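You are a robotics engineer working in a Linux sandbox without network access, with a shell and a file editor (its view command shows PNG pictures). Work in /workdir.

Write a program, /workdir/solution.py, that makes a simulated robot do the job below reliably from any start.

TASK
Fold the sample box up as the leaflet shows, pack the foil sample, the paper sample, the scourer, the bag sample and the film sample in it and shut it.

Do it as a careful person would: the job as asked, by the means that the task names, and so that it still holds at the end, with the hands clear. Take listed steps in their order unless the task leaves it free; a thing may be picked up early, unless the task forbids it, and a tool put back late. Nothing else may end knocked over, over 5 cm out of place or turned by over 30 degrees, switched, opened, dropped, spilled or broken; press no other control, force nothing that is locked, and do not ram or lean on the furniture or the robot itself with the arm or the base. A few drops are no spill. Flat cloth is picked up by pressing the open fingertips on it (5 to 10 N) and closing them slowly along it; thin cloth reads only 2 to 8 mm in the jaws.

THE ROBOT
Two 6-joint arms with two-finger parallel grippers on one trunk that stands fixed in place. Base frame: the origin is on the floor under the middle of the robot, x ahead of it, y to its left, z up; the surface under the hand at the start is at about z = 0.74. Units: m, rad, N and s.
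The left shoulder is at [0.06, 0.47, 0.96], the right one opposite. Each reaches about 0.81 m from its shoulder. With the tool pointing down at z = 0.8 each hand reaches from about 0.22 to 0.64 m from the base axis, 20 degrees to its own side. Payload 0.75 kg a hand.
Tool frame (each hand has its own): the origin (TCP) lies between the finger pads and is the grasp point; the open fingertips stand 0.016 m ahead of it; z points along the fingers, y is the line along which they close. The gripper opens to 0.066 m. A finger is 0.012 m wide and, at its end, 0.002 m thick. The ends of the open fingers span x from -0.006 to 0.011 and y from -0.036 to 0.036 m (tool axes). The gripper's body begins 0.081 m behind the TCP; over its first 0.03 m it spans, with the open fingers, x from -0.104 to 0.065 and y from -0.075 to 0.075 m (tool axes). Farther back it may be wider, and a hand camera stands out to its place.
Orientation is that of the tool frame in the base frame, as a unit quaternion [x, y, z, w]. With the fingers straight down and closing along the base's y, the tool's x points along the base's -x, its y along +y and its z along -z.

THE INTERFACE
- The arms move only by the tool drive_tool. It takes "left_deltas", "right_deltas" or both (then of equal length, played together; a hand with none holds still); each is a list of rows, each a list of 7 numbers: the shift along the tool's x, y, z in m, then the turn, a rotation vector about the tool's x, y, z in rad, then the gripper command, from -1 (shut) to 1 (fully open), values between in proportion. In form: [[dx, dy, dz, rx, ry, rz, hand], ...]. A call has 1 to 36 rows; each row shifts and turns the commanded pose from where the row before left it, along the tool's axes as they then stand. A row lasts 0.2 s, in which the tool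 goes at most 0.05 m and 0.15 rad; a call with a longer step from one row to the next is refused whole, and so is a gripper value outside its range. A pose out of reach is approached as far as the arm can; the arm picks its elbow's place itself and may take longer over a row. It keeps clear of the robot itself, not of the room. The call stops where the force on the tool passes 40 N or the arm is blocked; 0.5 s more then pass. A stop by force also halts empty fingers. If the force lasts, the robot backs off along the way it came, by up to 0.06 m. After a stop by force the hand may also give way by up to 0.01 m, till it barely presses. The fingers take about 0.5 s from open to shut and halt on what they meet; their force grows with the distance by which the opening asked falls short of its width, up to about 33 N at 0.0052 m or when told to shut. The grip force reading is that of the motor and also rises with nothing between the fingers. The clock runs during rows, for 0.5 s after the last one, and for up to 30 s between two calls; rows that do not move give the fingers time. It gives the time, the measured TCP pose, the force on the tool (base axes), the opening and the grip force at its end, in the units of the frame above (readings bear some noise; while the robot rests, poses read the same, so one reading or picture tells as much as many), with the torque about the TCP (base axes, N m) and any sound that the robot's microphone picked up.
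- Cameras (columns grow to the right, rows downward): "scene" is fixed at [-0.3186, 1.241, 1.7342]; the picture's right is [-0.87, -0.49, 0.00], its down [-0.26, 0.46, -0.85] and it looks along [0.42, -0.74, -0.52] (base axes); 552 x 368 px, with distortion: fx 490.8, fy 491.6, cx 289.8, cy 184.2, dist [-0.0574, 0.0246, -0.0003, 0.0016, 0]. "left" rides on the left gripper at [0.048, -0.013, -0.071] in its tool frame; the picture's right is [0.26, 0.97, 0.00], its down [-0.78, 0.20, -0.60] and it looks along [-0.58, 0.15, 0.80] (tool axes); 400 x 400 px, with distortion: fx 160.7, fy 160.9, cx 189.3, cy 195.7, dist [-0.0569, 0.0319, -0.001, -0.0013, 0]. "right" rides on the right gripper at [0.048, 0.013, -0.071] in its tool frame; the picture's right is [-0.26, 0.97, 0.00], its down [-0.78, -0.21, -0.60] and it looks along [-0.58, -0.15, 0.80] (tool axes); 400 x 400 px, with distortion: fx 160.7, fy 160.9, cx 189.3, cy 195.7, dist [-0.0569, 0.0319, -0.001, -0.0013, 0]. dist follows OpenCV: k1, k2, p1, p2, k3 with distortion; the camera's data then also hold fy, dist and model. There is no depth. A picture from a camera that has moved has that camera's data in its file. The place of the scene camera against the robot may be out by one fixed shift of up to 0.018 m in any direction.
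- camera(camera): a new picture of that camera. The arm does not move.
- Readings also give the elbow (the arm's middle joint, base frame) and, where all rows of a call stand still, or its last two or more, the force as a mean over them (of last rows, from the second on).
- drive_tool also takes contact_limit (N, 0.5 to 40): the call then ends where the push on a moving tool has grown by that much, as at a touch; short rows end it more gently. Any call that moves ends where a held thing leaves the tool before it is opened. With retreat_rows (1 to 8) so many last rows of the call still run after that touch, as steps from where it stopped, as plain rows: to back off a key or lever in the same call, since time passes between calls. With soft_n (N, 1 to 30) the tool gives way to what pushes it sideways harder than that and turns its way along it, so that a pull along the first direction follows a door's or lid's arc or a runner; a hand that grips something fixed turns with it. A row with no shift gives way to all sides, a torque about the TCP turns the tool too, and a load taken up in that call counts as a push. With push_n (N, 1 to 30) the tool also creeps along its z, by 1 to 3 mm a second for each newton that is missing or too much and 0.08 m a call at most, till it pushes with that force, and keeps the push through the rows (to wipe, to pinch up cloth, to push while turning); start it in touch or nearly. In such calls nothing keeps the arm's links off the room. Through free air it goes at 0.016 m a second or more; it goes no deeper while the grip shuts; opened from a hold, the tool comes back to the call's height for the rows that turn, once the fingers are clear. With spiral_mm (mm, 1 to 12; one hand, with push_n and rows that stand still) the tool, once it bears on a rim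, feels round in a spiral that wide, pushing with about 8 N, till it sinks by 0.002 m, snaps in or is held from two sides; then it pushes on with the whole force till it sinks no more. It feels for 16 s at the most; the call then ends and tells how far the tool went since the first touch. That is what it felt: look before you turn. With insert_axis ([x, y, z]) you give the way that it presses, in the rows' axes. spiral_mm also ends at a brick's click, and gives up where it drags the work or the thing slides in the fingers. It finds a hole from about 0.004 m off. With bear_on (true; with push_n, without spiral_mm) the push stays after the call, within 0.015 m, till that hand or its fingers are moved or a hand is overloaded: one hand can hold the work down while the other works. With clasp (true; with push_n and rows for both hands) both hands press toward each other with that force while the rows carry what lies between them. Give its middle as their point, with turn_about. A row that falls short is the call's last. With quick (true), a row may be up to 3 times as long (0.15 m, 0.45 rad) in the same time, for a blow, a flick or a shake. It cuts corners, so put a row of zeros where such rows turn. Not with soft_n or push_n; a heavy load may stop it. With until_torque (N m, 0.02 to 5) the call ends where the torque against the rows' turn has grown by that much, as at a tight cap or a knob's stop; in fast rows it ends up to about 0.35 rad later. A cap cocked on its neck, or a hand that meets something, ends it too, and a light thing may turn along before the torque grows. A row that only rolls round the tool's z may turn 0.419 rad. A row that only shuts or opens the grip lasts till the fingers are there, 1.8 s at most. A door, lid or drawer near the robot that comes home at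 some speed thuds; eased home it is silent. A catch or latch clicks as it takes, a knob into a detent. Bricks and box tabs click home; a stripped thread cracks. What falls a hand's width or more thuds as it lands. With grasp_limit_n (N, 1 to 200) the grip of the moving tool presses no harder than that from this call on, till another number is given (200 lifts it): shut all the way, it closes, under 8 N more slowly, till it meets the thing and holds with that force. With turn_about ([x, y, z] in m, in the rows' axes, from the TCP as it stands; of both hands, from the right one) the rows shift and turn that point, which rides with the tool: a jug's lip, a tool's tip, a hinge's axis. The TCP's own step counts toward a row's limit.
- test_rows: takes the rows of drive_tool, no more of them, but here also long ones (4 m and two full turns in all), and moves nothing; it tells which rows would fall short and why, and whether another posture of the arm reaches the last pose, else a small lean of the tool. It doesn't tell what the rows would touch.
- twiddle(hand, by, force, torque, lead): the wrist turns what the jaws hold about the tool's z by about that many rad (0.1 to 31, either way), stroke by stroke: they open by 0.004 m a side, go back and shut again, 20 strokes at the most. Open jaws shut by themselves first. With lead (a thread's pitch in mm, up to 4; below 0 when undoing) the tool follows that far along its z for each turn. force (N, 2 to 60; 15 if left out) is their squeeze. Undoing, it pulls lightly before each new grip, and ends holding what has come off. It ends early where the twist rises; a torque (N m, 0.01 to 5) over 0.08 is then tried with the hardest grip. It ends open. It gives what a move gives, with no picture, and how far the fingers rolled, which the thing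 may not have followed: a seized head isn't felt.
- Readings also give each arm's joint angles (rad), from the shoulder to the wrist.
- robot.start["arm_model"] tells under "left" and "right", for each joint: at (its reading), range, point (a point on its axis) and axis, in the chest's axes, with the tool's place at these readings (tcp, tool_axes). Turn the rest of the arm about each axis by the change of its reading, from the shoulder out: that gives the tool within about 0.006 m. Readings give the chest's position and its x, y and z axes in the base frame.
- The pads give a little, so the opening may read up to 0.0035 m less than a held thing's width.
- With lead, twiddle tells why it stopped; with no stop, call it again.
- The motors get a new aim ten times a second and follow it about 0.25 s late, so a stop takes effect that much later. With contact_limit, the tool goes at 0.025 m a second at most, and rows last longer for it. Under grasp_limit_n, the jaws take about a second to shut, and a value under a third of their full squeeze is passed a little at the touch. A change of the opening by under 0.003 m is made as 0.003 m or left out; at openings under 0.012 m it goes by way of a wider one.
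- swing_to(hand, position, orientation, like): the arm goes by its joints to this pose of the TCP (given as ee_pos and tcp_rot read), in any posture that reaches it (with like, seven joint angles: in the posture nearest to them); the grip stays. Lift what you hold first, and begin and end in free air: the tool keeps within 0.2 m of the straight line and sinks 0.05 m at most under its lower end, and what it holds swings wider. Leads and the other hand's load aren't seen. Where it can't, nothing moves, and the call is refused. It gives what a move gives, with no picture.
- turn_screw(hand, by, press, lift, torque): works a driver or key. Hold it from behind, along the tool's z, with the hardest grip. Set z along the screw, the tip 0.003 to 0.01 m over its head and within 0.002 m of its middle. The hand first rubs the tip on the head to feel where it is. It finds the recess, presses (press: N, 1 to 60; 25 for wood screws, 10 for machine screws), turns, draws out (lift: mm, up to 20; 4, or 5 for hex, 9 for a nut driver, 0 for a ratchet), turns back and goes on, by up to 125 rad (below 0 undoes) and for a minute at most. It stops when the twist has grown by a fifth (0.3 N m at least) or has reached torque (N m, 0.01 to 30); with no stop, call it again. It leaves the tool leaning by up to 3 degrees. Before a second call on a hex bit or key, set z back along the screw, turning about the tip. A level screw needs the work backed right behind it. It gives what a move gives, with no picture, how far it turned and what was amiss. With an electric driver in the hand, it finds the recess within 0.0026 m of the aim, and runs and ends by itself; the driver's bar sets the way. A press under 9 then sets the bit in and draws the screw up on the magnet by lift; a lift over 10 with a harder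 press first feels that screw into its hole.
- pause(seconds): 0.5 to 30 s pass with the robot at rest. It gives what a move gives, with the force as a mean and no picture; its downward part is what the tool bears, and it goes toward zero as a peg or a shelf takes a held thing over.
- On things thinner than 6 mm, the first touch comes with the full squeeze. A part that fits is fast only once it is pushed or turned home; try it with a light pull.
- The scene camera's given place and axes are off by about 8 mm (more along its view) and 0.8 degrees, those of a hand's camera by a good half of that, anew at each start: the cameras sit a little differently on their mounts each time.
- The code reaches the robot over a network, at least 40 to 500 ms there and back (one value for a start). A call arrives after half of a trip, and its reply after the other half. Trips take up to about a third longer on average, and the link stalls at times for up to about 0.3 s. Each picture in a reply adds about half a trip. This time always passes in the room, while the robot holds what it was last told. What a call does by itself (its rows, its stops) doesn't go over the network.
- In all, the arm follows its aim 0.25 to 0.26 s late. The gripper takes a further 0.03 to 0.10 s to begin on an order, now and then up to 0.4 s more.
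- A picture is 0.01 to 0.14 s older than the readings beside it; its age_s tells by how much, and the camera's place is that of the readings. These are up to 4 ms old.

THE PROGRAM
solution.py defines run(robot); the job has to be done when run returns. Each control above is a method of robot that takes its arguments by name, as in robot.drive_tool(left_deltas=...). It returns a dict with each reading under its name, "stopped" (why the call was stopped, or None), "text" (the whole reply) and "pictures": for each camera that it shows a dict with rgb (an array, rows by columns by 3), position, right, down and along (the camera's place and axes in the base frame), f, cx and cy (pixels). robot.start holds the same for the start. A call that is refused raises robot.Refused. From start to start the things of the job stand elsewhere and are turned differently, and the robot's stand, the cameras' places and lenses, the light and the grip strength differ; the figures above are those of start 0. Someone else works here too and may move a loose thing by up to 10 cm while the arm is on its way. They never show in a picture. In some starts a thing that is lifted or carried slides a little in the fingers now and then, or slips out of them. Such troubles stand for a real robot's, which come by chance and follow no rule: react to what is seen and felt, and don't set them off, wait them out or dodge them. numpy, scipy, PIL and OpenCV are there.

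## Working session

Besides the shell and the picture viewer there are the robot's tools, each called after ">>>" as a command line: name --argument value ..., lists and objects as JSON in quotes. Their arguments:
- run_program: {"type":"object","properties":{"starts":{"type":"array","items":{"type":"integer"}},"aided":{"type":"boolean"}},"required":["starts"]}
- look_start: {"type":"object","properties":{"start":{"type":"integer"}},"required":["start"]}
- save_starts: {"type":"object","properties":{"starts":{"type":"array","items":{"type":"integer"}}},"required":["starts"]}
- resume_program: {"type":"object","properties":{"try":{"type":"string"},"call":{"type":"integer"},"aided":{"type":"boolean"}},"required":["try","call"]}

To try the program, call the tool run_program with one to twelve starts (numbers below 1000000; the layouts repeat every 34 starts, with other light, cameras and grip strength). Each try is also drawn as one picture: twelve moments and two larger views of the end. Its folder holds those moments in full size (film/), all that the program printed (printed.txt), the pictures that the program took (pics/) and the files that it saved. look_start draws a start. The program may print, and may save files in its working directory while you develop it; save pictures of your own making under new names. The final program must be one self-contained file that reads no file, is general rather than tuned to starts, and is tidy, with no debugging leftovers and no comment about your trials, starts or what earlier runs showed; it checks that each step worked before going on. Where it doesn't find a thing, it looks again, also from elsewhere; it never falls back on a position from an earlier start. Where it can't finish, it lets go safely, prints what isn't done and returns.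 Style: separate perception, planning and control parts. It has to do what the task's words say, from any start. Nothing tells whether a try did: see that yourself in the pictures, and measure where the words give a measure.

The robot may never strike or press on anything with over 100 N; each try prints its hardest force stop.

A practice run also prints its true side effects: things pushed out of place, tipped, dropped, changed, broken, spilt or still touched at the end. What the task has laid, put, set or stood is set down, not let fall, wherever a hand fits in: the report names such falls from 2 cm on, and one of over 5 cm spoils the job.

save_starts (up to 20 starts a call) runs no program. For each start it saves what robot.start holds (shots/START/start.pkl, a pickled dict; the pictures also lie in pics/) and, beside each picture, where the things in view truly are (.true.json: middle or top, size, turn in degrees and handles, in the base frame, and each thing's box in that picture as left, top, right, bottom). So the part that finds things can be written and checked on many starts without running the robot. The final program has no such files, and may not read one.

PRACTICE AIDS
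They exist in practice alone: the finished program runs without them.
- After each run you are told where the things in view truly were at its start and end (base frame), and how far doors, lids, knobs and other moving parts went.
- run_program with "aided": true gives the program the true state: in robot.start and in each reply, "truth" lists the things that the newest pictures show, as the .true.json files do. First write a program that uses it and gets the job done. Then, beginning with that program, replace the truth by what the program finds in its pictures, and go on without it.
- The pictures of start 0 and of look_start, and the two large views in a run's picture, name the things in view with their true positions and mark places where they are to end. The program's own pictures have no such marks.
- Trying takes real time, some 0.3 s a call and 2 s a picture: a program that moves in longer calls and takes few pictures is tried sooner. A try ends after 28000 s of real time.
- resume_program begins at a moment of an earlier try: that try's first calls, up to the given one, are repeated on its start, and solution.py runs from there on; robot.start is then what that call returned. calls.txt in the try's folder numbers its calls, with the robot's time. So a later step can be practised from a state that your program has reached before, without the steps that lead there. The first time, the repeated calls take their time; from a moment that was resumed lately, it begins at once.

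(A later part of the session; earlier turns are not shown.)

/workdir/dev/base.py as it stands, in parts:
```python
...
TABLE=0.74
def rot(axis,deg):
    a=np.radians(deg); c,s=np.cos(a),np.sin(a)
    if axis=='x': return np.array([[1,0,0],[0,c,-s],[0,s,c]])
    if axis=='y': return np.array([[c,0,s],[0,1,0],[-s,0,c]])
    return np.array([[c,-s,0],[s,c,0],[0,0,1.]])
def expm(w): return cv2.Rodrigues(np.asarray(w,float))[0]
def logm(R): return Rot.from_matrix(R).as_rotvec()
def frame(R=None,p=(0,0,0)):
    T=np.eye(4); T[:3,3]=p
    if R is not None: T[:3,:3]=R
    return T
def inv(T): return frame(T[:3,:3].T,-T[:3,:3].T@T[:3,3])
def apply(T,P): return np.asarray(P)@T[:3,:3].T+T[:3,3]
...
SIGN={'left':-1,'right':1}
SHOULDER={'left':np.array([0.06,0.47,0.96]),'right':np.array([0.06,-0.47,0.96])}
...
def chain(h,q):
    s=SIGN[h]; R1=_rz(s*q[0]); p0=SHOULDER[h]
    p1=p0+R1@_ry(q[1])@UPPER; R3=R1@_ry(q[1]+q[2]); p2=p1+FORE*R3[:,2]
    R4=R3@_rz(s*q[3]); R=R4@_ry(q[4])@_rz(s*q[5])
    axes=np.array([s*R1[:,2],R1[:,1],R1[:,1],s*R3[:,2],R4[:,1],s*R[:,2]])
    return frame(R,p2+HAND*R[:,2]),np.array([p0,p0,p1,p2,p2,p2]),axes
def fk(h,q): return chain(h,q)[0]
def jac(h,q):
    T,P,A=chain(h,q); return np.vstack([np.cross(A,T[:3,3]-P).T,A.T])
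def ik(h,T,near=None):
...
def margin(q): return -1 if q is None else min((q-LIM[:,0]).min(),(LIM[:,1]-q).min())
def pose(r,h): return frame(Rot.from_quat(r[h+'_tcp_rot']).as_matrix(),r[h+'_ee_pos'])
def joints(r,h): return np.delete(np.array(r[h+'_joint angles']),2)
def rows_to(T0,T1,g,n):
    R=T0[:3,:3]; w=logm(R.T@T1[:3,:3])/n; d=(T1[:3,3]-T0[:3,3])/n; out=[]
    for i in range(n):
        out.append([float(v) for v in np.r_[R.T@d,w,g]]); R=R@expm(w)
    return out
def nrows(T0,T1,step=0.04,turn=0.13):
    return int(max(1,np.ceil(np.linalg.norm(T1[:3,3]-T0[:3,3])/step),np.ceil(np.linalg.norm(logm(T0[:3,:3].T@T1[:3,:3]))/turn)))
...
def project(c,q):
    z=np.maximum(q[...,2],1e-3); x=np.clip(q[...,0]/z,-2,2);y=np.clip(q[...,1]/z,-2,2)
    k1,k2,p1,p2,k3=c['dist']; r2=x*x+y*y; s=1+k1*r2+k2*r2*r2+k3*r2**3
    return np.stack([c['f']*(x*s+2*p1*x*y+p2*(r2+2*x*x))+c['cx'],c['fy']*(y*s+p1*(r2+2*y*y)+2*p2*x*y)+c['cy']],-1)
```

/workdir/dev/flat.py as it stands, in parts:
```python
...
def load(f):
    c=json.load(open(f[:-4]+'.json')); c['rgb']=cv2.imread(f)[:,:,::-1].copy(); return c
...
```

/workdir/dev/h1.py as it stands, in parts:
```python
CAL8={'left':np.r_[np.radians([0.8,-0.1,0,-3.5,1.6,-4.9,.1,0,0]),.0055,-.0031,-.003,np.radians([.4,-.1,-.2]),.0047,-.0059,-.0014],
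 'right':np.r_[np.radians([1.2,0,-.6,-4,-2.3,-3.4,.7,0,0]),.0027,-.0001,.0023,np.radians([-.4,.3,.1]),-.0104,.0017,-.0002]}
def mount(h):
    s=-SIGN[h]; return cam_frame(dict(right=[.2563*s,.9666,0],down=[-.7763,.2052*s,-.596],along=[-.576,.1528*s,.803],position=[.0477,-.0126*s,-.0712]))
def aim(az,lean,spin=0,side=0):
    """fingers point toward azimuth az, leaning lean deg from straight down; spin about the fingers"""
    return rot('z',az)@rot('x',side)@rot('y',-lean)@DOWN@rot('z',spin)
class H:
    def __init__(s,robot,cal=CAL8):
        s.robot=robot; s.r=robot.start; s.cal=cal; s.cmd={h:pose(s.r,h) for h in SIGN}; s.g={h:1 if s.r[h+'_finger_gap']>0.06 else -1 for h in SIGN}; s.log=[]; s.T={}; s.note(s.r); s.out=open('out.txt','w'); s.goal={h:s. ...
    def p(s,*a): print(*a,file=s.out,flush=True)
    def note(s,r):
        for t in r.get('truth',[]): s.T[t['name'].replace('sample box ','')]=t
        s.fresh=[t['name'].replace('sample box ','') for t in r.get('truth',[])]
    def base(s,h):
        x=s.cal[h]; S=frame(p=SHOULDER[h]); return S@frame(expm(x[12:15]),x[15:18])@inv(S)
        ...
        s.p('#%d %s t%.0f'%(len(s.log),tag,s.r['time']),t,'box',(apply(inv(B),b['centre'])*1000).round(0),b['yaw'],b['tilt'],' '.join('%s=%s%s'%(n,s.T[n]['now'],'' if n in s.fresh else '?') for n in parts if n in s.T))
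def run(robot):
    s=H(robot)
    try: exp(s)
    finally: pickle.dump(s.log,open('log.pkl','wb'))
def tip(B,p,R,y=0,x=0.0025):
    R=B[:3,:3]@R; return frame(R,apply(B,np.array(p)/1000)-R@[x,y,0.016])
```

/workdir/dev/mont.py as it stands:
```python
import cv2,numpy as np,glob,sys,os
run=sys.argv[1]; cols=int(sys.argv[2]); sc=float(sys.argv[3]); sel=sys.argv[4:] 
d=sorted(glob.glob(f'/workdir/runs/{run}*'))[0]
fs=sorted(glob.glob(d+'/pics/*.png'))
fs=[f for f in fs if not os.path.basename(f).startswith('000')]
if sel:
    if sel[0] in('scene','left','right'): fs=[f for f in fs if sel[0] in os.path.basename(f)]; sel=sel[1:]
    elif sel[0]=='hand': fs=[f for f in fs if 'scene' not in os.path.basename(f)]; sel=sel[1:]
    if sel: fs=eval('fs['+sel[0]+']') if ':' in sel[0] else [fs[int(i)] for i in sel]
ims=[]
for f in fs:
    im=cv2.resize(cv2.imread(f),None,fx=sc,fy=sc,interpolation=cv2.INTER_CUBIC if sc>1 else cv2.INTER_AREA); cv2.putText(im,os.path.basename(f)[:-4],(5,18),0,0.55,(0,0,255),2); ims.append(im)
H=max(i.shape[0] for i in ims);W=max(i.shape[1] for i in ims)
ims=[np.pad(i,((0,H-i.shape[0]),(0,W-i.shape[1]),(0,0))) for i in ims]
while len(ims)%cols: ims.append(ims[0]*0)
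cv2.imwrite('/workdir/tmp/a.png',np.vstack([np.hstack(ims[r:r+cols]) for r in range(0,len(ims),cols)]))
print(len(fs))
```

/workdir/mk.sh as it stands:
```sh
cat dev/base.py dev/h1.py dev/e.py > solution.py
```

```bash
cd /workdir; python3 - <<'E'
s=open('dev/h1.py').read()
a=s.index('class H:'); b=s.index('def run(robot)')
new='''KP=np.array([50,265,227,10,37,10.])
def grav(h,q):
    T,P,A=chain(h,q)
    pts=[(0.5*(P[1]+P[2]),0.8,1),(0.5*(P[2]+P[3]),0.9,2),(P[3]+0.07*T[:3,2],0.8,4)]
    return np.array([sum(np.cross(p-P[j],[0,0,-9.8*m])@A[j] for p,m,k in pts if k>=j or k==4) for j in range(6)])
def lead(h,q,z):
    G=grav(h,q)
    bias=np.array([0,-5.5-2.4*G[1],-4.7,-20*G[3],-1.2-12*G[4],0]); fr=np.array([2.8,7.5+1.6*G[1],7.5,2.8,4.4,2.8])
    return (bias+z*fr)/1000
def interp(T0,T1,t): return frame(T0[:3,:3]@expm(t*logm(T0[:3,:3].T@T1[:3,:3])),T0[:3,3]*(1-t)+T1[:3,3]*t)
class H:
    def __init__(s,robot,cal=CAL8):
        s.robot=robot; s.r=robot.start; s.cal=cal; s.cmd={h:pose(s.r,h) for h in SIGN}; s.g={h:1 if s.r[h+'_finger_gap']>0.06 else -1 for h in SIGN}; s.log=[]; s.T={}; s.note(s.r); s.out=open('out.txt','w'); s.goal={h:s.true(h) for h in SIGN}
        s.z={h:np.zeros(6) for h in SIGN}; s.qd={h:s.q(h) for h in SIGN}; s.F={h:np.zeros(3) for h in SIGN}; s.trim={h:np.zeros(6) for h in SIGN}; s.n0=0
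    def restore(s,run,n):
        L=pickle.load(open('/workdir/runs/%s/log.pkl'%run,'rb')); e=[e for e in L if e[4]==n][0]
        s.cmd,s.g,s.goal,s.z,s.qd,s.F,s.trim,T=e[3]; s.T={**T,**s.T}; s.n0=n; s.r=[x for x in L if x[4]<=n and 'time' in x[2]][-1][2]
    def p(s,*a): print(*a,file=s.out,flush=True)
    def note(s,r):
        for t in r.get('truth',[]): s.T[t['name'].replace('sample box ','')]=t
        s.fresh=[t['name'].replace('sample box ','') for t in r.get('truth',[])]
    def base(s,h):
        x=s.cal[h]; S=frame(p=SHOULDER[h]); return S@frame(expm(x[12:15]),x[15:18])@inv(S)
    def q(s,h): return joints(s.r,h)
    def true(s,h): return s.base(h)@fk(h,s.q(h)+s.cal[h][:6])
    def motor(s,h,T,near):
        q=ik(h,inv(s.base(h))@T,near)
        if q is None or margin(q-s.cal[h][:6])<0.01: raise Exception('unreachable %s %s %s'%(h,T[:3,3],q))
        return q-s.cal[h][:6]
    def call(s,name,**k):
        import copy
        r=getattr(s.robot,name)(**k); s.note(r)
        if 'time' in r: s.r=r
        s.log.append((name,k,r,copy.deepcopy((s.cmd,s.g,s.goal,s.z,s.qd,s.F,s.trim,s.T)),s.n0+len(s.log)+1)); return r
    def cam(s,*hs):
        for h in hs: s.call('camera',camera=h)
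    def swing(s,h,T,like=None):
        q=s.motor(h,T,like); C=fk(h,q); s.z[h]=np.sign(q-s.q(h)); s.cmd[h]=C; s.goal[h]=T; s.qd[h]=q; s.F[h]=np.zeros(3); s.trim[h]=np.zeros(6)
        return s.call('swing_to',hand=h,position=C[:3,3].tolist(),orientation=Rot.from_matrix(C[:3,:3]).as_quat().tolist(),like=np.insert(q,2,0).tolist())
    def move(s,left=None,right=None,gl=None,gr=None,fl=None,fr=None,step=0.028,turn=0.1,wait=0,**kw):
        W={h:(w if isinstance(w,list) else [w]) for h,w in (('left',left),('right',right)) if w is not None}
        for h,g,f in (('left',gl,fl),('right',gr,fr)):
            if g is not None: s.g[h]=g
            if f is not None: s.F[h]=np.array(f,float)
            if (g is not None or f is not None) and h not in W: W[h]=[s.goal[h]]
        path={h:[] for h in W}
        for i in range(max(len(w) for w in W.values())):
            C={h:W[h][min(i,len(W[h])-1)] for h in W}; n=max(nrows(s.goal[h],C[h],step,turn) for h in W)
            for h in W: path[h]+=[interp(s.goal[h],C[h],(k+1)/n) for k in range(n)]; s.goal[h]=C[h]
        cs={h:[] for h in W}
        for h in W:
            for k,T in enumerate(path[h]):
                q=s.motor(h,T,s.qd[h]); s.z[h]=np.clip(s.z[h]+(q-s.qd[h])/0.0015,-1,1)
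                for qq in ([s.qd[h],q] if k==0 else [q]):
                    cs[h].append(fk(h,qq+lead(h,qq,s.z[h])+s.trim[h]+jac(h,qq)[:3].T@s.F[h]/KP))
                s.qd[h]=q
        rows={h:[] for h in W}
        for k in range(len(cs[list(W)[0]])):
            n=max(nrows(s.cmd[h],cs[h][k],0.048,0.145) for h in W)
            for h in W: rows[h]+=rows_to(s.cmd[h],cs[h][k],s.g[h],n); s.cmd[h]=cs[h][k]
        for h in W: rows[h]+=[[0]*6+[s.g[h]]]*wait
        N=len(rows[list(W)[0]])
        for i in range(0,N,36):
            r=s.call('drive_tool',**{h+'_deltas':rows[h][i:i+36] for h in W},**kw)
            if r['stopped'] or 'out of reach' in r['text']:
                s.p('STOP',r['stopped'],[l for l in r['text'].split('\\n') if 'reach' in l])
                for h in W: s.cmd[h]=pose(r,h); s.qd[h]=s.q(h); s.goal[h]=s.true(h)
                break
        return r
    def settle(s,*hs,tol=0.0012,n=3):
        for i in range(n):
            bad=[h for h in hs if np.linalg.norm((s.true(h)-s.goal[h])[:3,3])>tol]
            if not bad: break
            for h in bad: s.trim[h]+=0.8*(s.qd[h]-s.q(h)); s.qd[h]=s.q(h)
            s.move(**{h:s.goal[h] for h in bad})
    def box(s):
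        b=s.T['sample box']; return frame(rot('z',(b['yaw']+360)%360-180),[*b['centre'][:2],TABLE])
    def show(s,tag,B,hands=SIGN,parts=(),y=0):
        t=''; f=lambda v,d=0:'('+' '.join('%.*f'%(d,x) for x in v)+')'
        for h in hands:
            T=s.true(h); t+=' %s tip%s err%s F%s g%.0f'%(h[0],f(apply(inv(B)@T,[0.0,y,0.016])*1000),f(B[:3,:3].T@(T-s.goal[h])[:3,3]*1000),f(B[:3,:3].T@s.r[h+'_ft_force']),s.r[h+'_finger_gap']*1000)
        b=s.T['sample box']; ab=lambda n:''.join(w[0] for w in n.split())+('d' if n=='lid' else '')
        s.p('#%d %s t%.0f'%(s.n0+len(s.log),tag,s.r['time']),t,'box',f(apply(inv(B),b['centre'])*1000),b['yaw'],b['tilt'],' '.join('%s=%.0f%s'%(ab(n),s.T[n]['now'],'' if n in s.fresh else '?') for n in parts if n in s.T),*[l for l in s.r['text'].split('\\n') if 'sound' in l or 'heard' in l])
'''
s=s[:a]+new+s[b:]
s=s.replace("def tip(B,p,R,y=0,x=0.0025)","def tip(B,p,R,y=0,x=0.0)")
open('dev/h1.py','w').write(s)
E
cat > dev/e.py <<'E'
def exp(s):
    B=s.box(); P=('front wall','wall top','inner wall')
    R=aim(-90,35,-90); Y=0.0335
    if R[2,1]>0: Y=-Y
    s.p(R,Y,ik('left',tip(B,[0,215,60],R,Y)))
    s.swing('left',tip(B,[0,220,50],R,Y))
    s.swing('right',frame(aim(70,35,0),[0.40,-0.12,0.93])); s.cam('right','scene')
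    s.move(right=tip(B,[-10,30,25],aim(60,25)),gr=-1); s.show('near',B,['right']); s.settle('right'); s.show('near',B,['right'])
    s.move(right=tip(B,[-10,30,4],aim(60,25)),step=0.007); s.show('on',B,['right'])
    s.move(fr=[0,0,-15],wait=1); s.show('press',B,['right'])
    s.move(left=tip(B,[0,215,12],R,Y)); s.show('near',B,['left'],P,Y); s.settle('left'); s.show('near',B,['left'],P,Y)
    s.move(left=tip(B,[0,215,0],R,Y),step=0.004,fl=[0,0,-2]); s.show('down',B,['left'],P,Y)
    for y in (210,205,200,195,190):
        s.move(left=tip(B,[0,y,0],R,Y),step=0.003); s.show('in',B,['left'],P,Y)
    for y,z in ((190,3),(190,8),(188,15),(186,25),(180,35)):
        s.move(left=tip(B,[0,y,z],R,Y),step=0.003,fl=[0,0,0]); s.show('up',B,['left'],P,Y)
    s.cam('left')
    s.show('up',B,['left'],P,Y)
    for y,z in ((170,45),(150,70),(120,90),(90,95),(60,90)):
        s.move(left=tip(B,[0,y,z],R,Y),step=0.01); s.show('up',B,['left'],P,Y)
    s.move(left=tip(B,[0,230,95],R,Y),step=0.02); s.show('back',B,['left'],P,Y); s.cam('left')
    s.call('pause',seconds=5); s.show('back',B,['left'],P,Y)
E
cat > rep.sh <<'E'
d=$(ls -d /workdir/runs/* | tail -1); cat $d/out.txt; python3 /workdir/dev/mont.py $(basename $d) ${1:-4} ${2:-1} $3 $4 $5 $6 $7 $8 $9
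E
sh mk.sh
```

```text
(no output)
```

>>> run_program --starts '[8]' --aided true

```text
start 8: the program ran to its end; ended at 52 s after 34 calls; force stops 1, the hardest at 40 N; side effects: trial box is still touched; picture: runs/008_start8/film.png
truly, at the start (base frame, m): sample box middle [0.435, 0.021, 0.741], turned -179.0 degrees; foil sample middle [0.352, 0.297, 0.751], turned -5.0 degrees; sample box inside top [0.435, 0.019, 0.743], turned -179.0 degrees; paper sample middle [0.37, 0.386, 0.751], turned -163.0 degrees; scourer middle [0.618, -0.522, 0.751], turned 153.0 degrees; bag sample middle [0.338, -0.469, 0.753], turned 20.0 degrees; film sample middle [0.549, -0.414, 0.753], turned 32.0 degrees; sample box lid flap middle [0.439, -0.315, 0.741], turned to 0.0 degrees (shut 90.0, open 0.0); sample box lid middle [0.437, -0.208, 0.741], turned to 0.0 degrees (shut 90.0, open 0.0); sample box left lid wing middle [0.563, -0.21, 0.741], turned to 0.0 degrees (shut 90.0, open 0.0); sample box right lid wing middle [0.311, -0.213, 0.741], turned to 0.0 degrees (shut 90.0, open 0.0); sample box right side middle [0.298, 0.019, 0.741], turned to 0.0 degrees (shut 90.0, open 0.0); sample box right front ear middle [0.297, 0.134, 0.741], turned to -0.0 degrees (shut 90.0, open 0.0); sample box back wall middle [0.436, -0.096, 0.741], turned to -0.0 degrees (shut 90.0, open 0.0); sample box front wall middle [0.433, 0.137, 0.741], turned to -0.0 degrees (shut 90.0, open 0.0); sample box right back ear middle [0.3, -0.096, 0.741], turned to 0.0 degrees (shut 90.0, open 0.0)
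truly, at the end (base frame, m): sample box middle [0.446, 0.01, 0.741], turned 180.0 degrees; foil sample middle [0.352, 0.297, 0.751], turned -4.0 degrees; sample box inside top [0.446, 0.009, 0.743], turned 180.0 degrees; paper sample middle [0.37, 0.386, 0.751], turned -163.0 degrees; scourer middle [0.618, -0.522, 0.751], turned 153.0 degrees; bag sample middle [0.338, -0.469, 0.753], turned 20.0 degrees; film sample middle [0.549, -0.414, 0.753], turned 32.0 degrees; sample box front wall middle [0.446, 0.127, 0.742], turned to 0.0 degrees (shut 90.0, open 0.0); sample box wall top middle [0.446, 0.158, 0.742], turned to 0.6 degrees (shut 90.0, open 0.0); sample box right side middle [0.309, 0.011, 0.742], turned to 0.0 degrees (shut 90.0, open 0.0); sample box back wall middle [0.446, -0.106, 0.741], turned to -0.0 degrees (shut 90.0, open 0.0); sample box inner wall middle [0.446, 0.188, 0.742], turned to 0.8 degrees (shut 90.0, open 0.0); sample box left side middle [0.583, 0.01, 0.742], turned to 0.0 degrees (shut 90.0, open 0.0); sample box right front ear middle [0.31, 0.126, 0.742], turned to 0.0 degrees (shut 90.0, open 0.0); sample box left front ear middle [0.583, 0.125, 0.742], turned to 0.0 degrees (shut 90.0, open 0.0); sample box right back ear middle [0.309, -0.104, 0.742], turned to 0.0 degrees (shut 90.0, open 0.0)
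truly, parts that move: sample box lid flap turns from 90 (shut) to 0 (open) degrees: 0 at the start, 0 to 0 on the way, 0 at the end; sample box lid turns from 90 (shut) to 0 (open) degrees: 0 at the start, 0 to 0 on the way, 0 at the end; sample box left lid wing turns from 90 (shut) to 0 (open) degrees: 0 at the start, 0 to 0 on the way, 0 at the end; sample box right lid wing turns from 90 (shut) to 0 (open) degrees: 0 at the start, 0 to 0 on the way, 0 at the end; sample box right side turns from 90 (shut) to 0 (open) degrees: 0 at the start, 0 to 0 on the way, 0 at the end; sample box right front ear turns from 90 (shut) to 0 (open) degrees: -0 at the start, -0 to -0 on the way, 0 at the end; sample box back wall turns from 90 (shut) to 0 (open) degrees: -0 at the start, -0 to -0 on the way, -0 at the end; sample box front wall turns from 90 (shut) to 0 (open) degrees: -0 at the start, -0 to 3.2 on the way, 0 at the end
```

```bash
cd /workdir; sh rep.sh 4 0.8
```

```text
[[-1.     0.     0.   ]
 [-0.     0.819 -0.574]
 [-0.    -0.574 -0.819]] 0.0335 [ 0.357  0.437  1.913  0.886  0.76  -0.279]
#5 near t7  r tip(-11 28 23) err(-1 -2 -2) F(-15 -19 3) g0 box (0 0 1) -179.0 0 
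#8 near t11  r tip(-9 31 28) err(1 0 3) F(-12 -14 0) g0 box (0 0 1) -179.0 0 
#9 on t13  r tip(-9 30 6) err(1 0 2) F(-14 -16 6) g0 box (0 0 1) -179.0 0 
#10 press t14  r tip(-8 29 6) err(2 -1 2) F(-8 -8 17) g0 box (-0 -1 1) -179.0 0 
#11 near t15  l tip(-1 217 12) err(-0 1 -1) F(-12 6 6) g66 box (-0 -1 1) -179.0 0 fw=0 wt=-0 iw=-0
#14 near t19  l tip(-0 216 11) err(-0 1 -1) F(13 -6 -10) g66 box (-0 -1 1) -179.0 0 fw=0 wt=-0 iw=-0
#15 down t21  l tip(-1 219 1) err(-1 3 1) F(-13 5 10) g66 box (-0 -1 1) -179.0 0 fw=0 wt=-0 iw=-0
#16 in t22  l tip(1 216 0) err(1 6 0) F(-16 11 13) g66 box (-0 -1 1) -179.0 0 fw=0 wt=-0 iw=-0
#17 in t23  l tip(2 215 0) err(3 9 0) F(-12 13 10) g66 box (-0 -1 1) -179.0 0 fw=0 wt=-0 iw=-0
#18 in t25  l tip(3 210 -0) err(3 10 -0) F(-14 13 11) g66 box (-0 -1 1) -179.0 0 fw=0 wt=-0 iw=-0
#19 in t26  l tip(4 205 1) err(5 10 1) F(-14 16 14) g66 box (-0 -1 1) -179.0 0 fw=0 wt=-0 iw=-0
#20 in t28  l tip(5 201 1) err(5 10 1) F(-12 14 10) g66 box (-0 -1 1) -179.0 0 fw=0 wt=-0 iw=-0
#21 up t29  l tip(5 200 1) err(4 10 -2) F(1 9 -9) g66 box (-0 -2 1) -179.0 0 fw=0 wt=-0 iw=-0
#22 up t30  l tip(4 200 3) err(4 10 -5) F(8 5 -11) g66 box (-0 -2 1) -179.0 0 fw=1 wt=0 iw=-0
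#23 up t32  l tip(5 199 12) err(5 11 -3) F(-1 10 -10) g66 box (-0 -2 1) -179.0 0 fw=3 wt=2 iw=2
#24 up t34  l tip(1 188 24) err(1 1 -1) F(-2 2 -9) g66 box (-0 -2 1) -179.0 0 fw=0 wt=1 iw=1
#25 up t35  l tip(1 181 34) err(2 1 -1) F(-2 1 -10) g66 box (-0 -2 1) -179.0 0 fw=0 wt=1 iw=1
#26 up t35  l tip(1 181 34) err(2 1 -1) F(-2 1 -10) g66 box (-0 -2 1) -179.0 0 fw=0 wt=1 iw=1
#27 up t37  l tip(0 172 45) err(1 2 -0) F(-2 2 -10) g66 box (-0 -2 1) -179.0 0 fw=0 wt=1 iw=1
#28 up t39  l tip(-0 151 69) err(-0 1 -1) F(-2 1 -10) g66 box (-0 -2 1) -179.0 0 fw=0 wt=1 iw=1
#29 up t41  l tip(2 127 88) err(2 7 -3) F(-12 12 -7) g65 box (-0 -2 1) -179.0 0 fw=0 wt=1 iw=1
#30 up t43  l tip(17 117 90) err(17 26 -6) F(-16 34 2) g63 box (8 -9 1) -180.0 0 fw=0 wt=1 iw=1
STOP stopped in row 3 (left hand): the force on the tool passed its limit at 40 N (the readings are from after the stop) (hand on the other arm); the commanded pose is now the measured one []
#31 up t44  l tip(22 115 88) err(0 0 0) F(9 -7 -1) g64 box (11 -11 1) 180.0 0 fw=0 wt=1 iw=1
#32 back t46  l tip(-1 227 105) err(-1 -2 10) F(14 -6 -6) g66 box (11 -11 2) 180.0 0 fw=0 wt=1 iw=1
#34 back t52  l tip(-1 228 106) err(-1 -1 11) F(10 -5 -7) g66 box (11 -11 1) 180.0 0 fw=0 wt=1 iw=1
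4
```

```bash
cd /workdir; cat > dev/e.py <<'E'
def exp(s):
    B=s.box(); P=('front wall','wall top','inner wall')
    s.swing('left',frame(aim(-85,85),[0.40,0.03,0.99]))
    for sp in (0,90):
        s.swing('right',frame(aim(5,0,-sp),[0.40,-0.19,0.88])); s.cam('left')
    s.move(gr=-1,wait=3); s.cam('left')
    s.swing('left',frame(aim(-90,40),[0.42,0.15,0.92]))
    s.swing('right',tip(B,[0,0,40],aim(80,35,0)))
    s.move(right=tip(B,[0,20,5],aim(80,35)),step=0.01); s.move(fr=[0,0,-15],wait=1); s.show('press',B,['right'])
    s.cam('right')
    Y=0.0335
    for lean,x in ((48,25),(58,25)):
        R=aim(-90,lean,-90)
        s.move(left=tip(B,[x,215,60],R,Y)); s.cam('left')
        s.move(left=tip(B,[x,212,8],R,Y),step=0.015); s.show('near',B,['left'],P,Y)
        s.move(left=tip(B,[x,211,0],R,Y),step=0.004); s.show('down',B,['left'],P,Y)
        for y in (205,200,195,190,180):
            s.move(left=tip(B,[x,y,0],R,Y),step=0.003); s.show('in',B,['left'],P,Y)
        s.cam('left')
        for y,z in ((180,3),(178,8),(175,15),(170,25),(165,35)):
            s.move(left=tip(B,[x,y,z],R,Y),step=0.003,fl=[0,0,0]); s.show('up',B,['left'],P,Y)
        s.cam('left')
        s.move(left=tip(B,[x,230,60],R,Y),step=0.02); s.show('back',B,['left'],P,Y)
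E
sh mk.sh
```

```text
(no output)
```

>>> run_program --starts '[8]' --aided true

```text
start 8: the program ran to its end; ended at 66 s after 46 calls; force stops 0; side effects: trial box is still touched; picture: runs/009_start8/film.png
truly, at the start (base frame, m): sample box middle [0.435, 0.021, 0.741], turned -179.0 degrees; foil sample middle [0.352, 0.297, 0.751], turned -5.0 degrees; sample box inside top [0.435, 0.019, 0.743], turned -179.0 degrees; paper sample middle [0.37, 0.386, 0.751], turned -163.0 degrees; scourer middle [0.618, -0.522, 0.751], turned 153.0 degrees; bag sample middle [0.338, -0.469, 0.753], turned 20.0 degrees; film sample middle [0.549, -0.414, 0.753], turned 32.0 degrees; sample box lid flap middle [0.439, -0.315, 0.741], turned to 0.0 degrees (shut 90.0, open 0.0); sample box lid middle [0.437, -0.208, 0.741], turned to 0.0 degrees (shut 90.0, open 0.0); sample box left lid wing middle [0.563, -0.21, 0.741], turned to 0.0 degrees (shut 90.0, open 0.0); sample box right lid wing middle [0.311, -0.213, 0.741], turned to 0.0 degrees (shut 90.0, open 0.0); sample box right side middle [0.298, 0.019, 0.741], turned to 0.0 degrees (shut 90.0, open 0.0); sample box right front ear middle [0.297, 0.134, 0.741], turned to -0.0 degrees (shut 90.0, open 0.0); sample box back wall middle [0.436, -0.096, 0.741], turned to -0.0 degrees (shut 90.0, open 0.0); sample box front wall middle [0.433, 0.137, 0.741], turned to -0.0 degrees (shut 90.0, open 0.0); sample box right back ear middle [0.3, -0.096, 0.741], turned to 0.0 degrees (shut 90.0, open 0.0)
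truly, at the end (base frame, m): sample box middle [0.439, 0.014, 0.741], turned 179.0 degrees; foil sample middle [0.352, 0.297, 0.751], turned -5.0 degrees; sample box inside top [0.439, 0.013, 0.743], turned 179.0 degrees; paper sample middle [0.37, 0.386, 0.751], turned -163.0 degrees; scourer middle [0.618, -0.522, 0.751], turned 153.0 degrees; bag sample middle [0.338, -0.469, 0.753], turned 20.0 degrees; film sample middle [0.549, -0.414, 0.753], turned 32.0 degrees; sample box front wall middle [0.441, 0.131, 0.742], turned to 0.1 degrees (shut 90.0, open 0.0); sample box inner wall middle [0.442, 0.192, 0.744], turned to 5.6 degrees (shut 90.0, open 0.0); sample box back wall middle [0.437, -0.102, 0.741], turned to 0.0 degrees (shut 90.0, open 0.0); sample box wall top middle [0.442, 0.162, 0.742], turned to 0.1 degrees (shut 90.0, open 0.0); sample box right side middle [0.302, 0.017, 0.742], turned to 0.0 degrees (shut 90.0, open 0.0); sample box left side middle [0.575, 0.012, 0.742], turned to 0.0 degrees (shut 90.0, open 0.0); sample box right front ear middle [0.304, 0.132, 0.742], turned to 0.0 degrees (shut 90.0, open 0.0); sample box left front ear middle [0.577, 0.127, 0.742], turned to 0.0 degrees (shut 90.0, open 0.0); sample box right back ear middle [0.3, -0.098, 0.742], turned to 0.0 degrees (shut 90.0, open 0.0)
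truly, parts that move: sample box lid flap turns from 90 (shut) to 0 (open) degrees: 0 at the start, 0 to 0 on the way, 0 at the end; sample box lid turns from 90 (shut) to 0 (open) degrees: 0 at the start, 0 to 0 on the way, 0 at the end; sample box left lid wing turns from 90 (shut) to 0 (open) degrees: 0 at the start, 0 to 0 on the way, 0 at the end; sample box right lid wing turns from 90 (shut) to 0 (open) degrees: 0 at the start, 0 to 0 on the way, 0 at the end; sample box right side turns from 90 (shut) to 0 (open) degrees: 0 at the start, 0 to 0 on the way, 0 at the end; sample box right front ear turns from 90 (shut) to 0 (open) degrees: -0 at the start, -0 to -0 on the way, 0 at the end; sample box back wall turns from 90 (shut) to 0 (open) degrees: -0 at the start, -0 to -0 on the way, 0 at the end; sample box front wall turns from 90 (shut) to 0 (open) degrees: -0 at the start, -0 to 1.1 on the way, 0.1 at the end
```

```bash
cd /workdir; sh rep.sh 4 1
```

```text
#11 press t17  r tip(1 19 7) err(0 -0 2) F(-5 1 18) g0 box (1 1 1) -179.0 0 
#15 near t24  l tip(25 212 8) err(0 0 0) F(-12 6 7) g66 box (1 1 1) -179.0 0 fw=0 wt=-0 iw=-0
#16 down t25  l tip(25 211 1) err(-0 1 1) F(-14 5 8) g66 box (1 -0 1) -179.0 0 fw=0 wt=-0 iw=-0
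#17 in t27  l tip(27 210 1) err(2 5 1) F(-13 9 11) g66 box (1 -0 1) -179.0 0 fw=0 wt=-0 iw=-0
#18 in t28  l tip(28 205 1) err(3 5 1) F(-13 10 12) g66 box (0 0 1) -179.0 0 fw=0 wt=-0 iw=-0
#19 in t29  l tip(29 202 1) err(4 7 1) F(-14 12 11) g66 box (1 -0 1) -179.0 0 fw=0 wt=-0 iw=-0
#20 in t31  l tip(31 201 1) err(6 11 1) F(-15 15 13) g66 box (1 -1 1) -180.0 0 fw=0 wt=-0 iw=-0
#21 in t32  l tip(35 197 2) err(10 17 1) F(-14 22 13) g66 box (2 -4 1) 180.0 0 fw=0 wt=-0 iw=-0
#23 up t34  l tip(35 197 1) err(9 17 -2) F(7 14 -8) g66 box (2 -4 1) 180.0 0 fw=0 wt=-0 iw=-0
#24 up t36  l tip(34 197 4) err(9 19 -4) F(10 15 -11) g66 box (2 -4 1) 180.0 0 fw=1 wt=0 iw=0
#25 up t37  l tip(35 197 9) err(10 21 -6) F(-3 18 -8) g66 box (2 -4 1) 180.0 0 fw=1 wt=3 iw=3
#26 up t39  l tip(23 170 23) err(-2 0 -2) F(-3 1 -8) g66 box (3 -5 1) 179.0 0 fw=0 wt=-0 iw=0
#27 up t41  l tip(24 165 34) err(-1 -0 -1) F(-0 0 -10) g66 box (3 -5 1) 179.0 0 fw=0 wt=-0 iw=0
#29 back t43  l tip(25 230 60) err(-0 -0 -0) F(14 -3 -9) g66 box (3 -5 1) 179.0 0 fw=0 wt=-0 iw=0
#32 near t46  l tip(25 213 8) err(-0 1 -0) F(-12 4 7) g66 box (3 -5 1) 179.0 0 fw=0 wt=-0 iw=0
#33 down t48  l tip(26 211 1) err(1 -0 1) F(-15 5 11) g66 box (3 -5 1) 179.0 0 fw=0 wt=-0 iw=0
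#34 in t49  l tip(28 209 1) err(3 4 1) F(-15 10 12) g66 box (3 -5 1) 179.0 0 fw=0 wt=-0 iw=0
#35 in t51  l tip(28 204 1) err(3 4 1) F(-12 6 8) g66 box (3 -5 1) 179.0 0 fw=0 wt=-0 iw=0
#36 in t52  l tip(27 199 1) err(2 4 1) F(-11 5 8) g66 box (3 -5 1) 179.0 0 fw=0 wt=-0 iw=0
#37 in t54  l tip(30 197 1) err(5 7 1) F(-12 12 10) g66 box (3 -5 1) 179.0 0 fw=0 wt=-0 iw=0
#38 in t55  l tip(33 196 0) err(8 16 0) F(-15 20 14) g66 box (3 -6 1) 179.0 0 fw=0 wt=-0 iw=-0
#40 up t57  l tip(34 196 1) err(9 15 -2) F(13 14 -10) g66 box (3 -6 1) 179.0 0 fw=0 wt=-0 iw=-0
#41 up t58  l tip(34 196 3) err(9 17 -5) F(14 12 -12) g66 box (3 -6 1) 179.0 0 fw=1 wt=-0 iw=-0
#42 up t60  l tip(34 194 10) err(9 18 -5) F(13 13 -12) g66 box (4 -6 1) 179.0 0 fw=-0 wt=3 iw=4
#43 up t62  l tip(34 190 23) err(9 19 -2) F(11 17 -8) g66 box (4 -7 1) 179.0 0 fw=-0 wt=10 iw=10
#44 up t63  l tip(34 183 37) err(9 17 2) F(-1 16 -2) g66 box (4 -7 1) 179.0 0 fw=-0 wt=15 iw=22
#46 back t66  l tip(24 230 60) err(-1 -0 0) F(14 -4 -11) g66 box (4 -7 1) 179.0 0 fw=0 wt=0 iw=6
10
```

View /workdir/tmp/a.png

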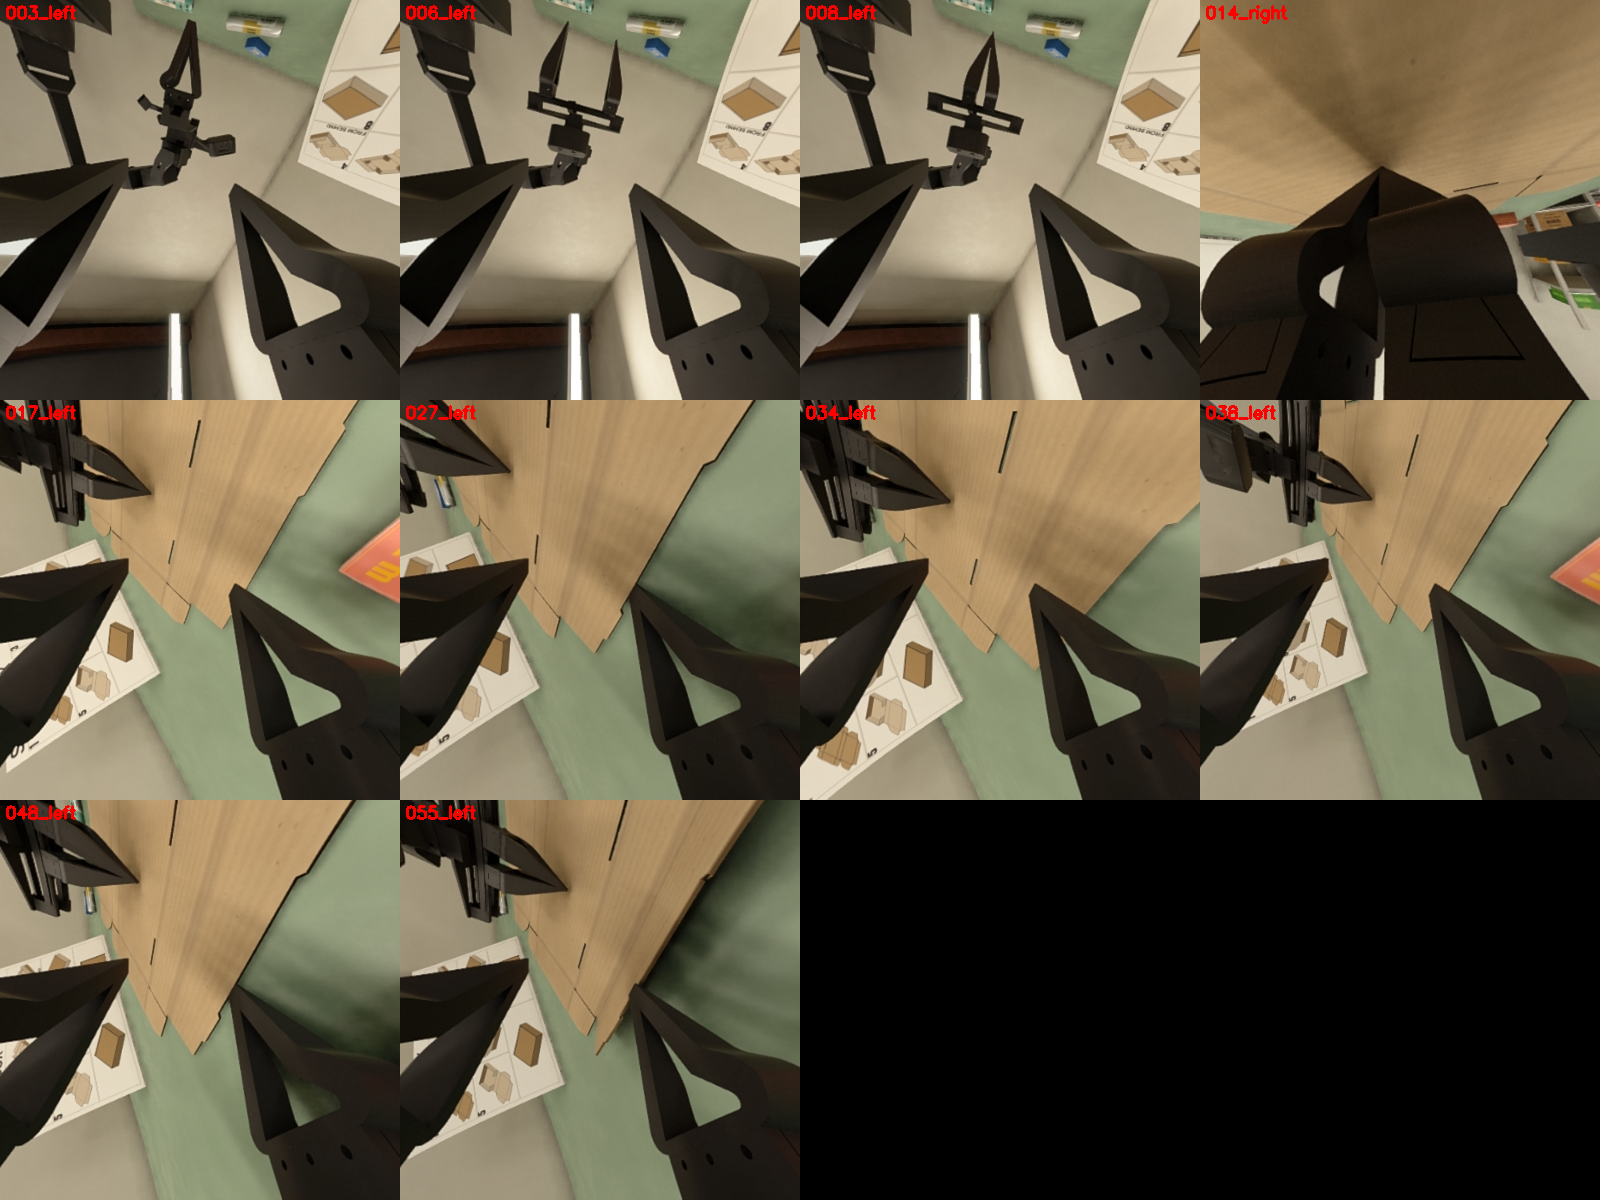

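```bash
cd /workdir; cat > tmp/t.py <<'E'
import sys,glob
exec(open('dev/base.py').read()); exec(open('dev/h1.py').read())
L=pickle.load(open('runs/009_start8/log.pkl','rb'))
def true(h,r):
    x=CAL8[h]; S=frame(p=SHOULDER[h]); return S@frame(expm(x[12:15]),x[15:18])@inv(S)@fk(h,joints(r,h)+x[:6])
ims=[]
for e in L[:8]:
    if 'time' in e[2]: r=e[2]; continue
    c=e[2]['pictures']['left']; x=CAL8['left']; C=true('left',r)@mount('left')@frame(expm(x[6:9]),x[9:12]); T=true('right',r)
    A,Z=np.meshgrid(np.arange(-130,130,.5),np.arange(-260,30,.5))
    P=np.stack([A,0*A,Z] if not ims else [0*A,A,Z],-1)/1000
    uv=project(c,apply(inv(C)@T,P)).astype(np.float32); print(apply(inv(T),C[:3,3]))
    im=cv2.remap(c['rgb'],uv[...,0],uv[...,1],cv2.INTER_CUBIC); im=(255*(im/255)**0.6).astype(np.uint8)
    for a in range(-120,130,20):
        for z in range(-260,30,20): cv2.circle(im,((a+130)*2,(z+260)*2),2 if a%100==0 or z%100==0 else 1,(0,0,255) if a%100==0 or z%100==0 else (255,0,0),-1)
    ims.append(im)
cv2.imwrite('tmp/a.png',np.hstack(ims)[:,:,::-1])
E
python3 tmp/t.py
```

```text
[-0.01   0.297 -0.061]
[-0.296 -0.01  -0.067]
[-0.295 -0.011 -0.064]
```

View /workdir/tmp/a.png

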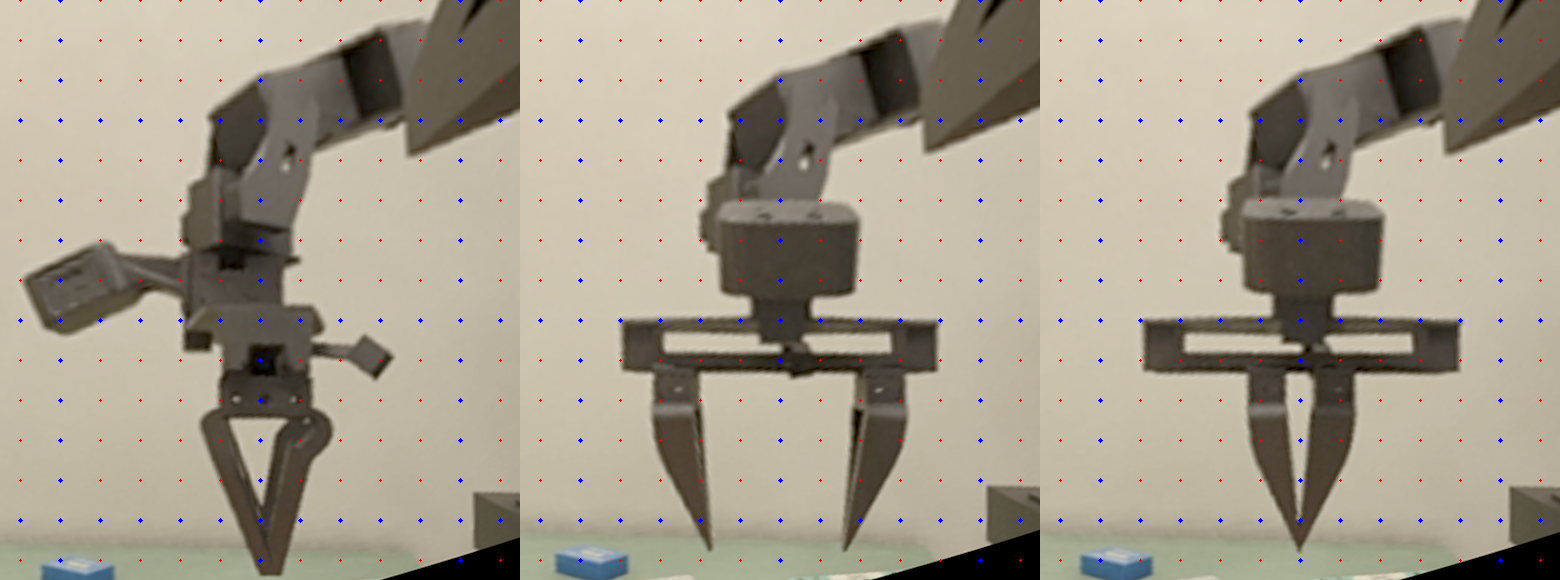

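```bash
cd /workdir; cat > dev/e.py <<'E'
def exp(s):
    s.restore('009_start8',44)
    B=frame(rot('z',1),[.435,.021,.74]); P=('front wall','wall top','inner wall')
    Y=0.0335; R=aim(-90,58,-90); x=25
    def arc(a,r,y0=139): return tip(B,[x,y0+r*np.cos(np.radians(a)),3+r*np.sin(np.radians(a))],R,Y)
    for a,r in ((60,46),(70,48),(80,50)):
        s.move(left=arc(a,r),step=0.004); s.show('arc',B,['left'],P,Y)
    s.move(left=tip(B,[x,215,60],R,Y),step=0.02); s.show('back',B,['left'],P,Y)
    s.call('pause',seconds=3); s.show('rest',B,['left'],P,Y); s.cam('left')
    R=aim(-90,25,-90); Y=0
    s.move(left=tip(B,[x,215,30],R,Y),gl=-1); s.move(left=tip(B,[x,205,10],R,Y),step=0.01); s.cam('left')
    for y,z in ((185,10),(175,20),(160,30),(145,35),(130,35)):
        s.move(left=tip(B,[x,y,z],R,Y),step=0.005); s.show('push',B,['left'],P,Y)
    s.move(left=tip(B,[x,200,35],R,Y),step=0.02); s.show('back',B,['left'],P,Y)
    s.call('pause',seconds=10); s.show('rest',B,['left'],P,Y); s.cam('left')
    s.move(right=tip(B,[0,-60,60],aim(80,35)),fr=[0,0,0]); s.move(right=tip(B,[0,-60,5],aim(80,35))); s.move(fr=[0,0,-15])
    for y,z in ((150,35),(130,35),(115,35),(100,30),(85,25)):
        s.move(left=tip(B,[x,y,z],R,Y),step=0.005); s.show('push',B,['left'],P,Y)
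    s.move(left=tip(B,[x,200,60],R,Y),step=0.02); s.show('back',B,['left'],P,Y)
    s.call('pause',seconds=10); s.show('rest',B,['left'],P,Y); s.cam('left','scene')
E
sh mk.sh
```

```text
(no output)
```

>>> resume_program --try "runs/009_start8" --call 44 --aided true

```text
start 8: the program ran to its end; ended at 128 s after 29 calls; force stops 0; side effects: trial box is still touched; picture: runs/010_start8/film.png
truly, at the start (base frame, m): sample box middle [0.435, 0.021, 0.741], turned -179.0 degrees; foil sample middle [0.352, 0.297, 0.751], turned -5.0 degrees; sample box inside top [0.435, 0.019, 0.743], turned -179.0 degrees; paper sample middle [0.37, 0.386, 0.751], turned -163.0 degrees; scourer middle [0.618, -0.522, 0.751], turned 153.0 degrees; bag sample middle [0.338, -0.469, 0.753], turned 20.0 degrees; film sample middle [0.549, -0.414, 0.753], turned 32.0 degrees; sample box lid flap middle [0.439, -0.315, 0.741], turned to 0.0 degrees (shut 90.0, open 0.0); sample box lid middle [0.437, -0.208, 0.741], turned to 0.0 degrees (shut 90.0, open 0.0); sample box left lid wing middle [0.563, -0.21, 0.741], turned to 0.0 degrees (shut 90.0, open 0.0); sample box right lid wing middle [0.311, -0.213, 0.741], turned to 0.0 degrees (shut 90.0, open 0.0); sample box right side middle [0.298, 0.019, 0.741], turned to 0.0 degrees (shut 90.0, open 0.0); sample box right front ear middle [0.297, 0.134, 0.741], turned to -0.0 degrees (shut 90.0, open 0.0); sample box back wall middle [0.436, -0.096, 0.741], turned to -0.0 degrees (shut 90.0, open 0.0); sample box front wall middle [0.433, 0.137, 0.741], turned to -0.0 degrees (shut 90.0, open 0.0); sample box right back ear middle [0.3, -0.096, 0.741], turned to 0.0 degrees (shut 90.0, open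 0.0)
truly, at the end (base frame, m): sample box middle [0.443, 0.013, 0.741], turned 177.0 degrees; foil sample middle [0.352, 0.297, 0.751], turned -5.0 degrees; sample box inside top [0.443, 0.011, 0.743], turned 177.0 degrees; paper sample middle [0.37, 0.386, 0.751], turned -163.0 degrees; scourer middle [0.618, -0.522, 0.751], turned 153.0 degrees; bag sample middle [0.338, -0.469, 0.753], turned 20.0 degrees; film sample middle [0.549, -0.414, 0.753], turned 32.0 degrees; sample box back wall middle [0.437, -0.104, 0.741], turned to 0.0 degrees (shut 90.0, open 0.0); sample box inner wall middle [0.45, 0.177, 0.765], turned to 58.5 degrees (shut 90.0, open 0.0); sample box wall top middle [0.45, 0.16, 0.742], turned to 1.6 degrees (shut 90.0, open 0.0); sample box front wall middle [0.448, 0.13, 0.741], turned to -0.0 degrees (shut 90.0, open 0.0); sample box right back ear middle [0.301, -0.096, 0.742], turned to 0.0 degrees (shut 90.0, open 0.0); sample box right side middle [0.306, 0.019, 0.742], turned to 0.0 degrees (shut 90.0, open 0.0); sample box left back ear middle [0.574, -0.108, 0.742], turned to 0.0 degrees (shut 90.0, open 0.0); sample box left side middle [0.579, 0.007, 0.742], turned to 0.0 degrees (shut 90.0, open 0.0); sample box lid middle [0.432, -0.215, 0.741], turned to -0.0 degrees (shut 90.0, open 0.0)
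truly, parts that move: sample box lid flap turns from 90 (shut) to 0 (open) degrees: 0 at the start, 0 to 0 on the way, 0 at the end; sample box lid turns from 90 (shut) to 0 (open) degrees: 0 at the start, 0 to 0 on the way, -0 at the end; sample box left lid wing turns from 90 (shut) to 0 (open) degrees: 0 at the start, 0 to 0 on the way, 0 at the end; sample box right lid wing turns from 90 (shut) to 0 (open) degrees: 0 at the start, 0 to 0 on the way, 0 at the end; sample box right side turns from 90 (shut) to 0 (open) degrees: 0 at the start, 0 to 0 on the way, 0 at the end; sample box right front ear turns from 90 (shut) to 0 (open) degrees: -0 at the start, -0 to -0 on the way, 0 at the end; sample box back wall turns from 90 (shut) to 0 (open) degrees: -0 at the start, -0 to -0 on the way, 0 at the end; sample box front wall turns from 90 (shut) to 0 (open) degrees: -0 at the start, -0 to 6.6 on the way, -0 at the end
```

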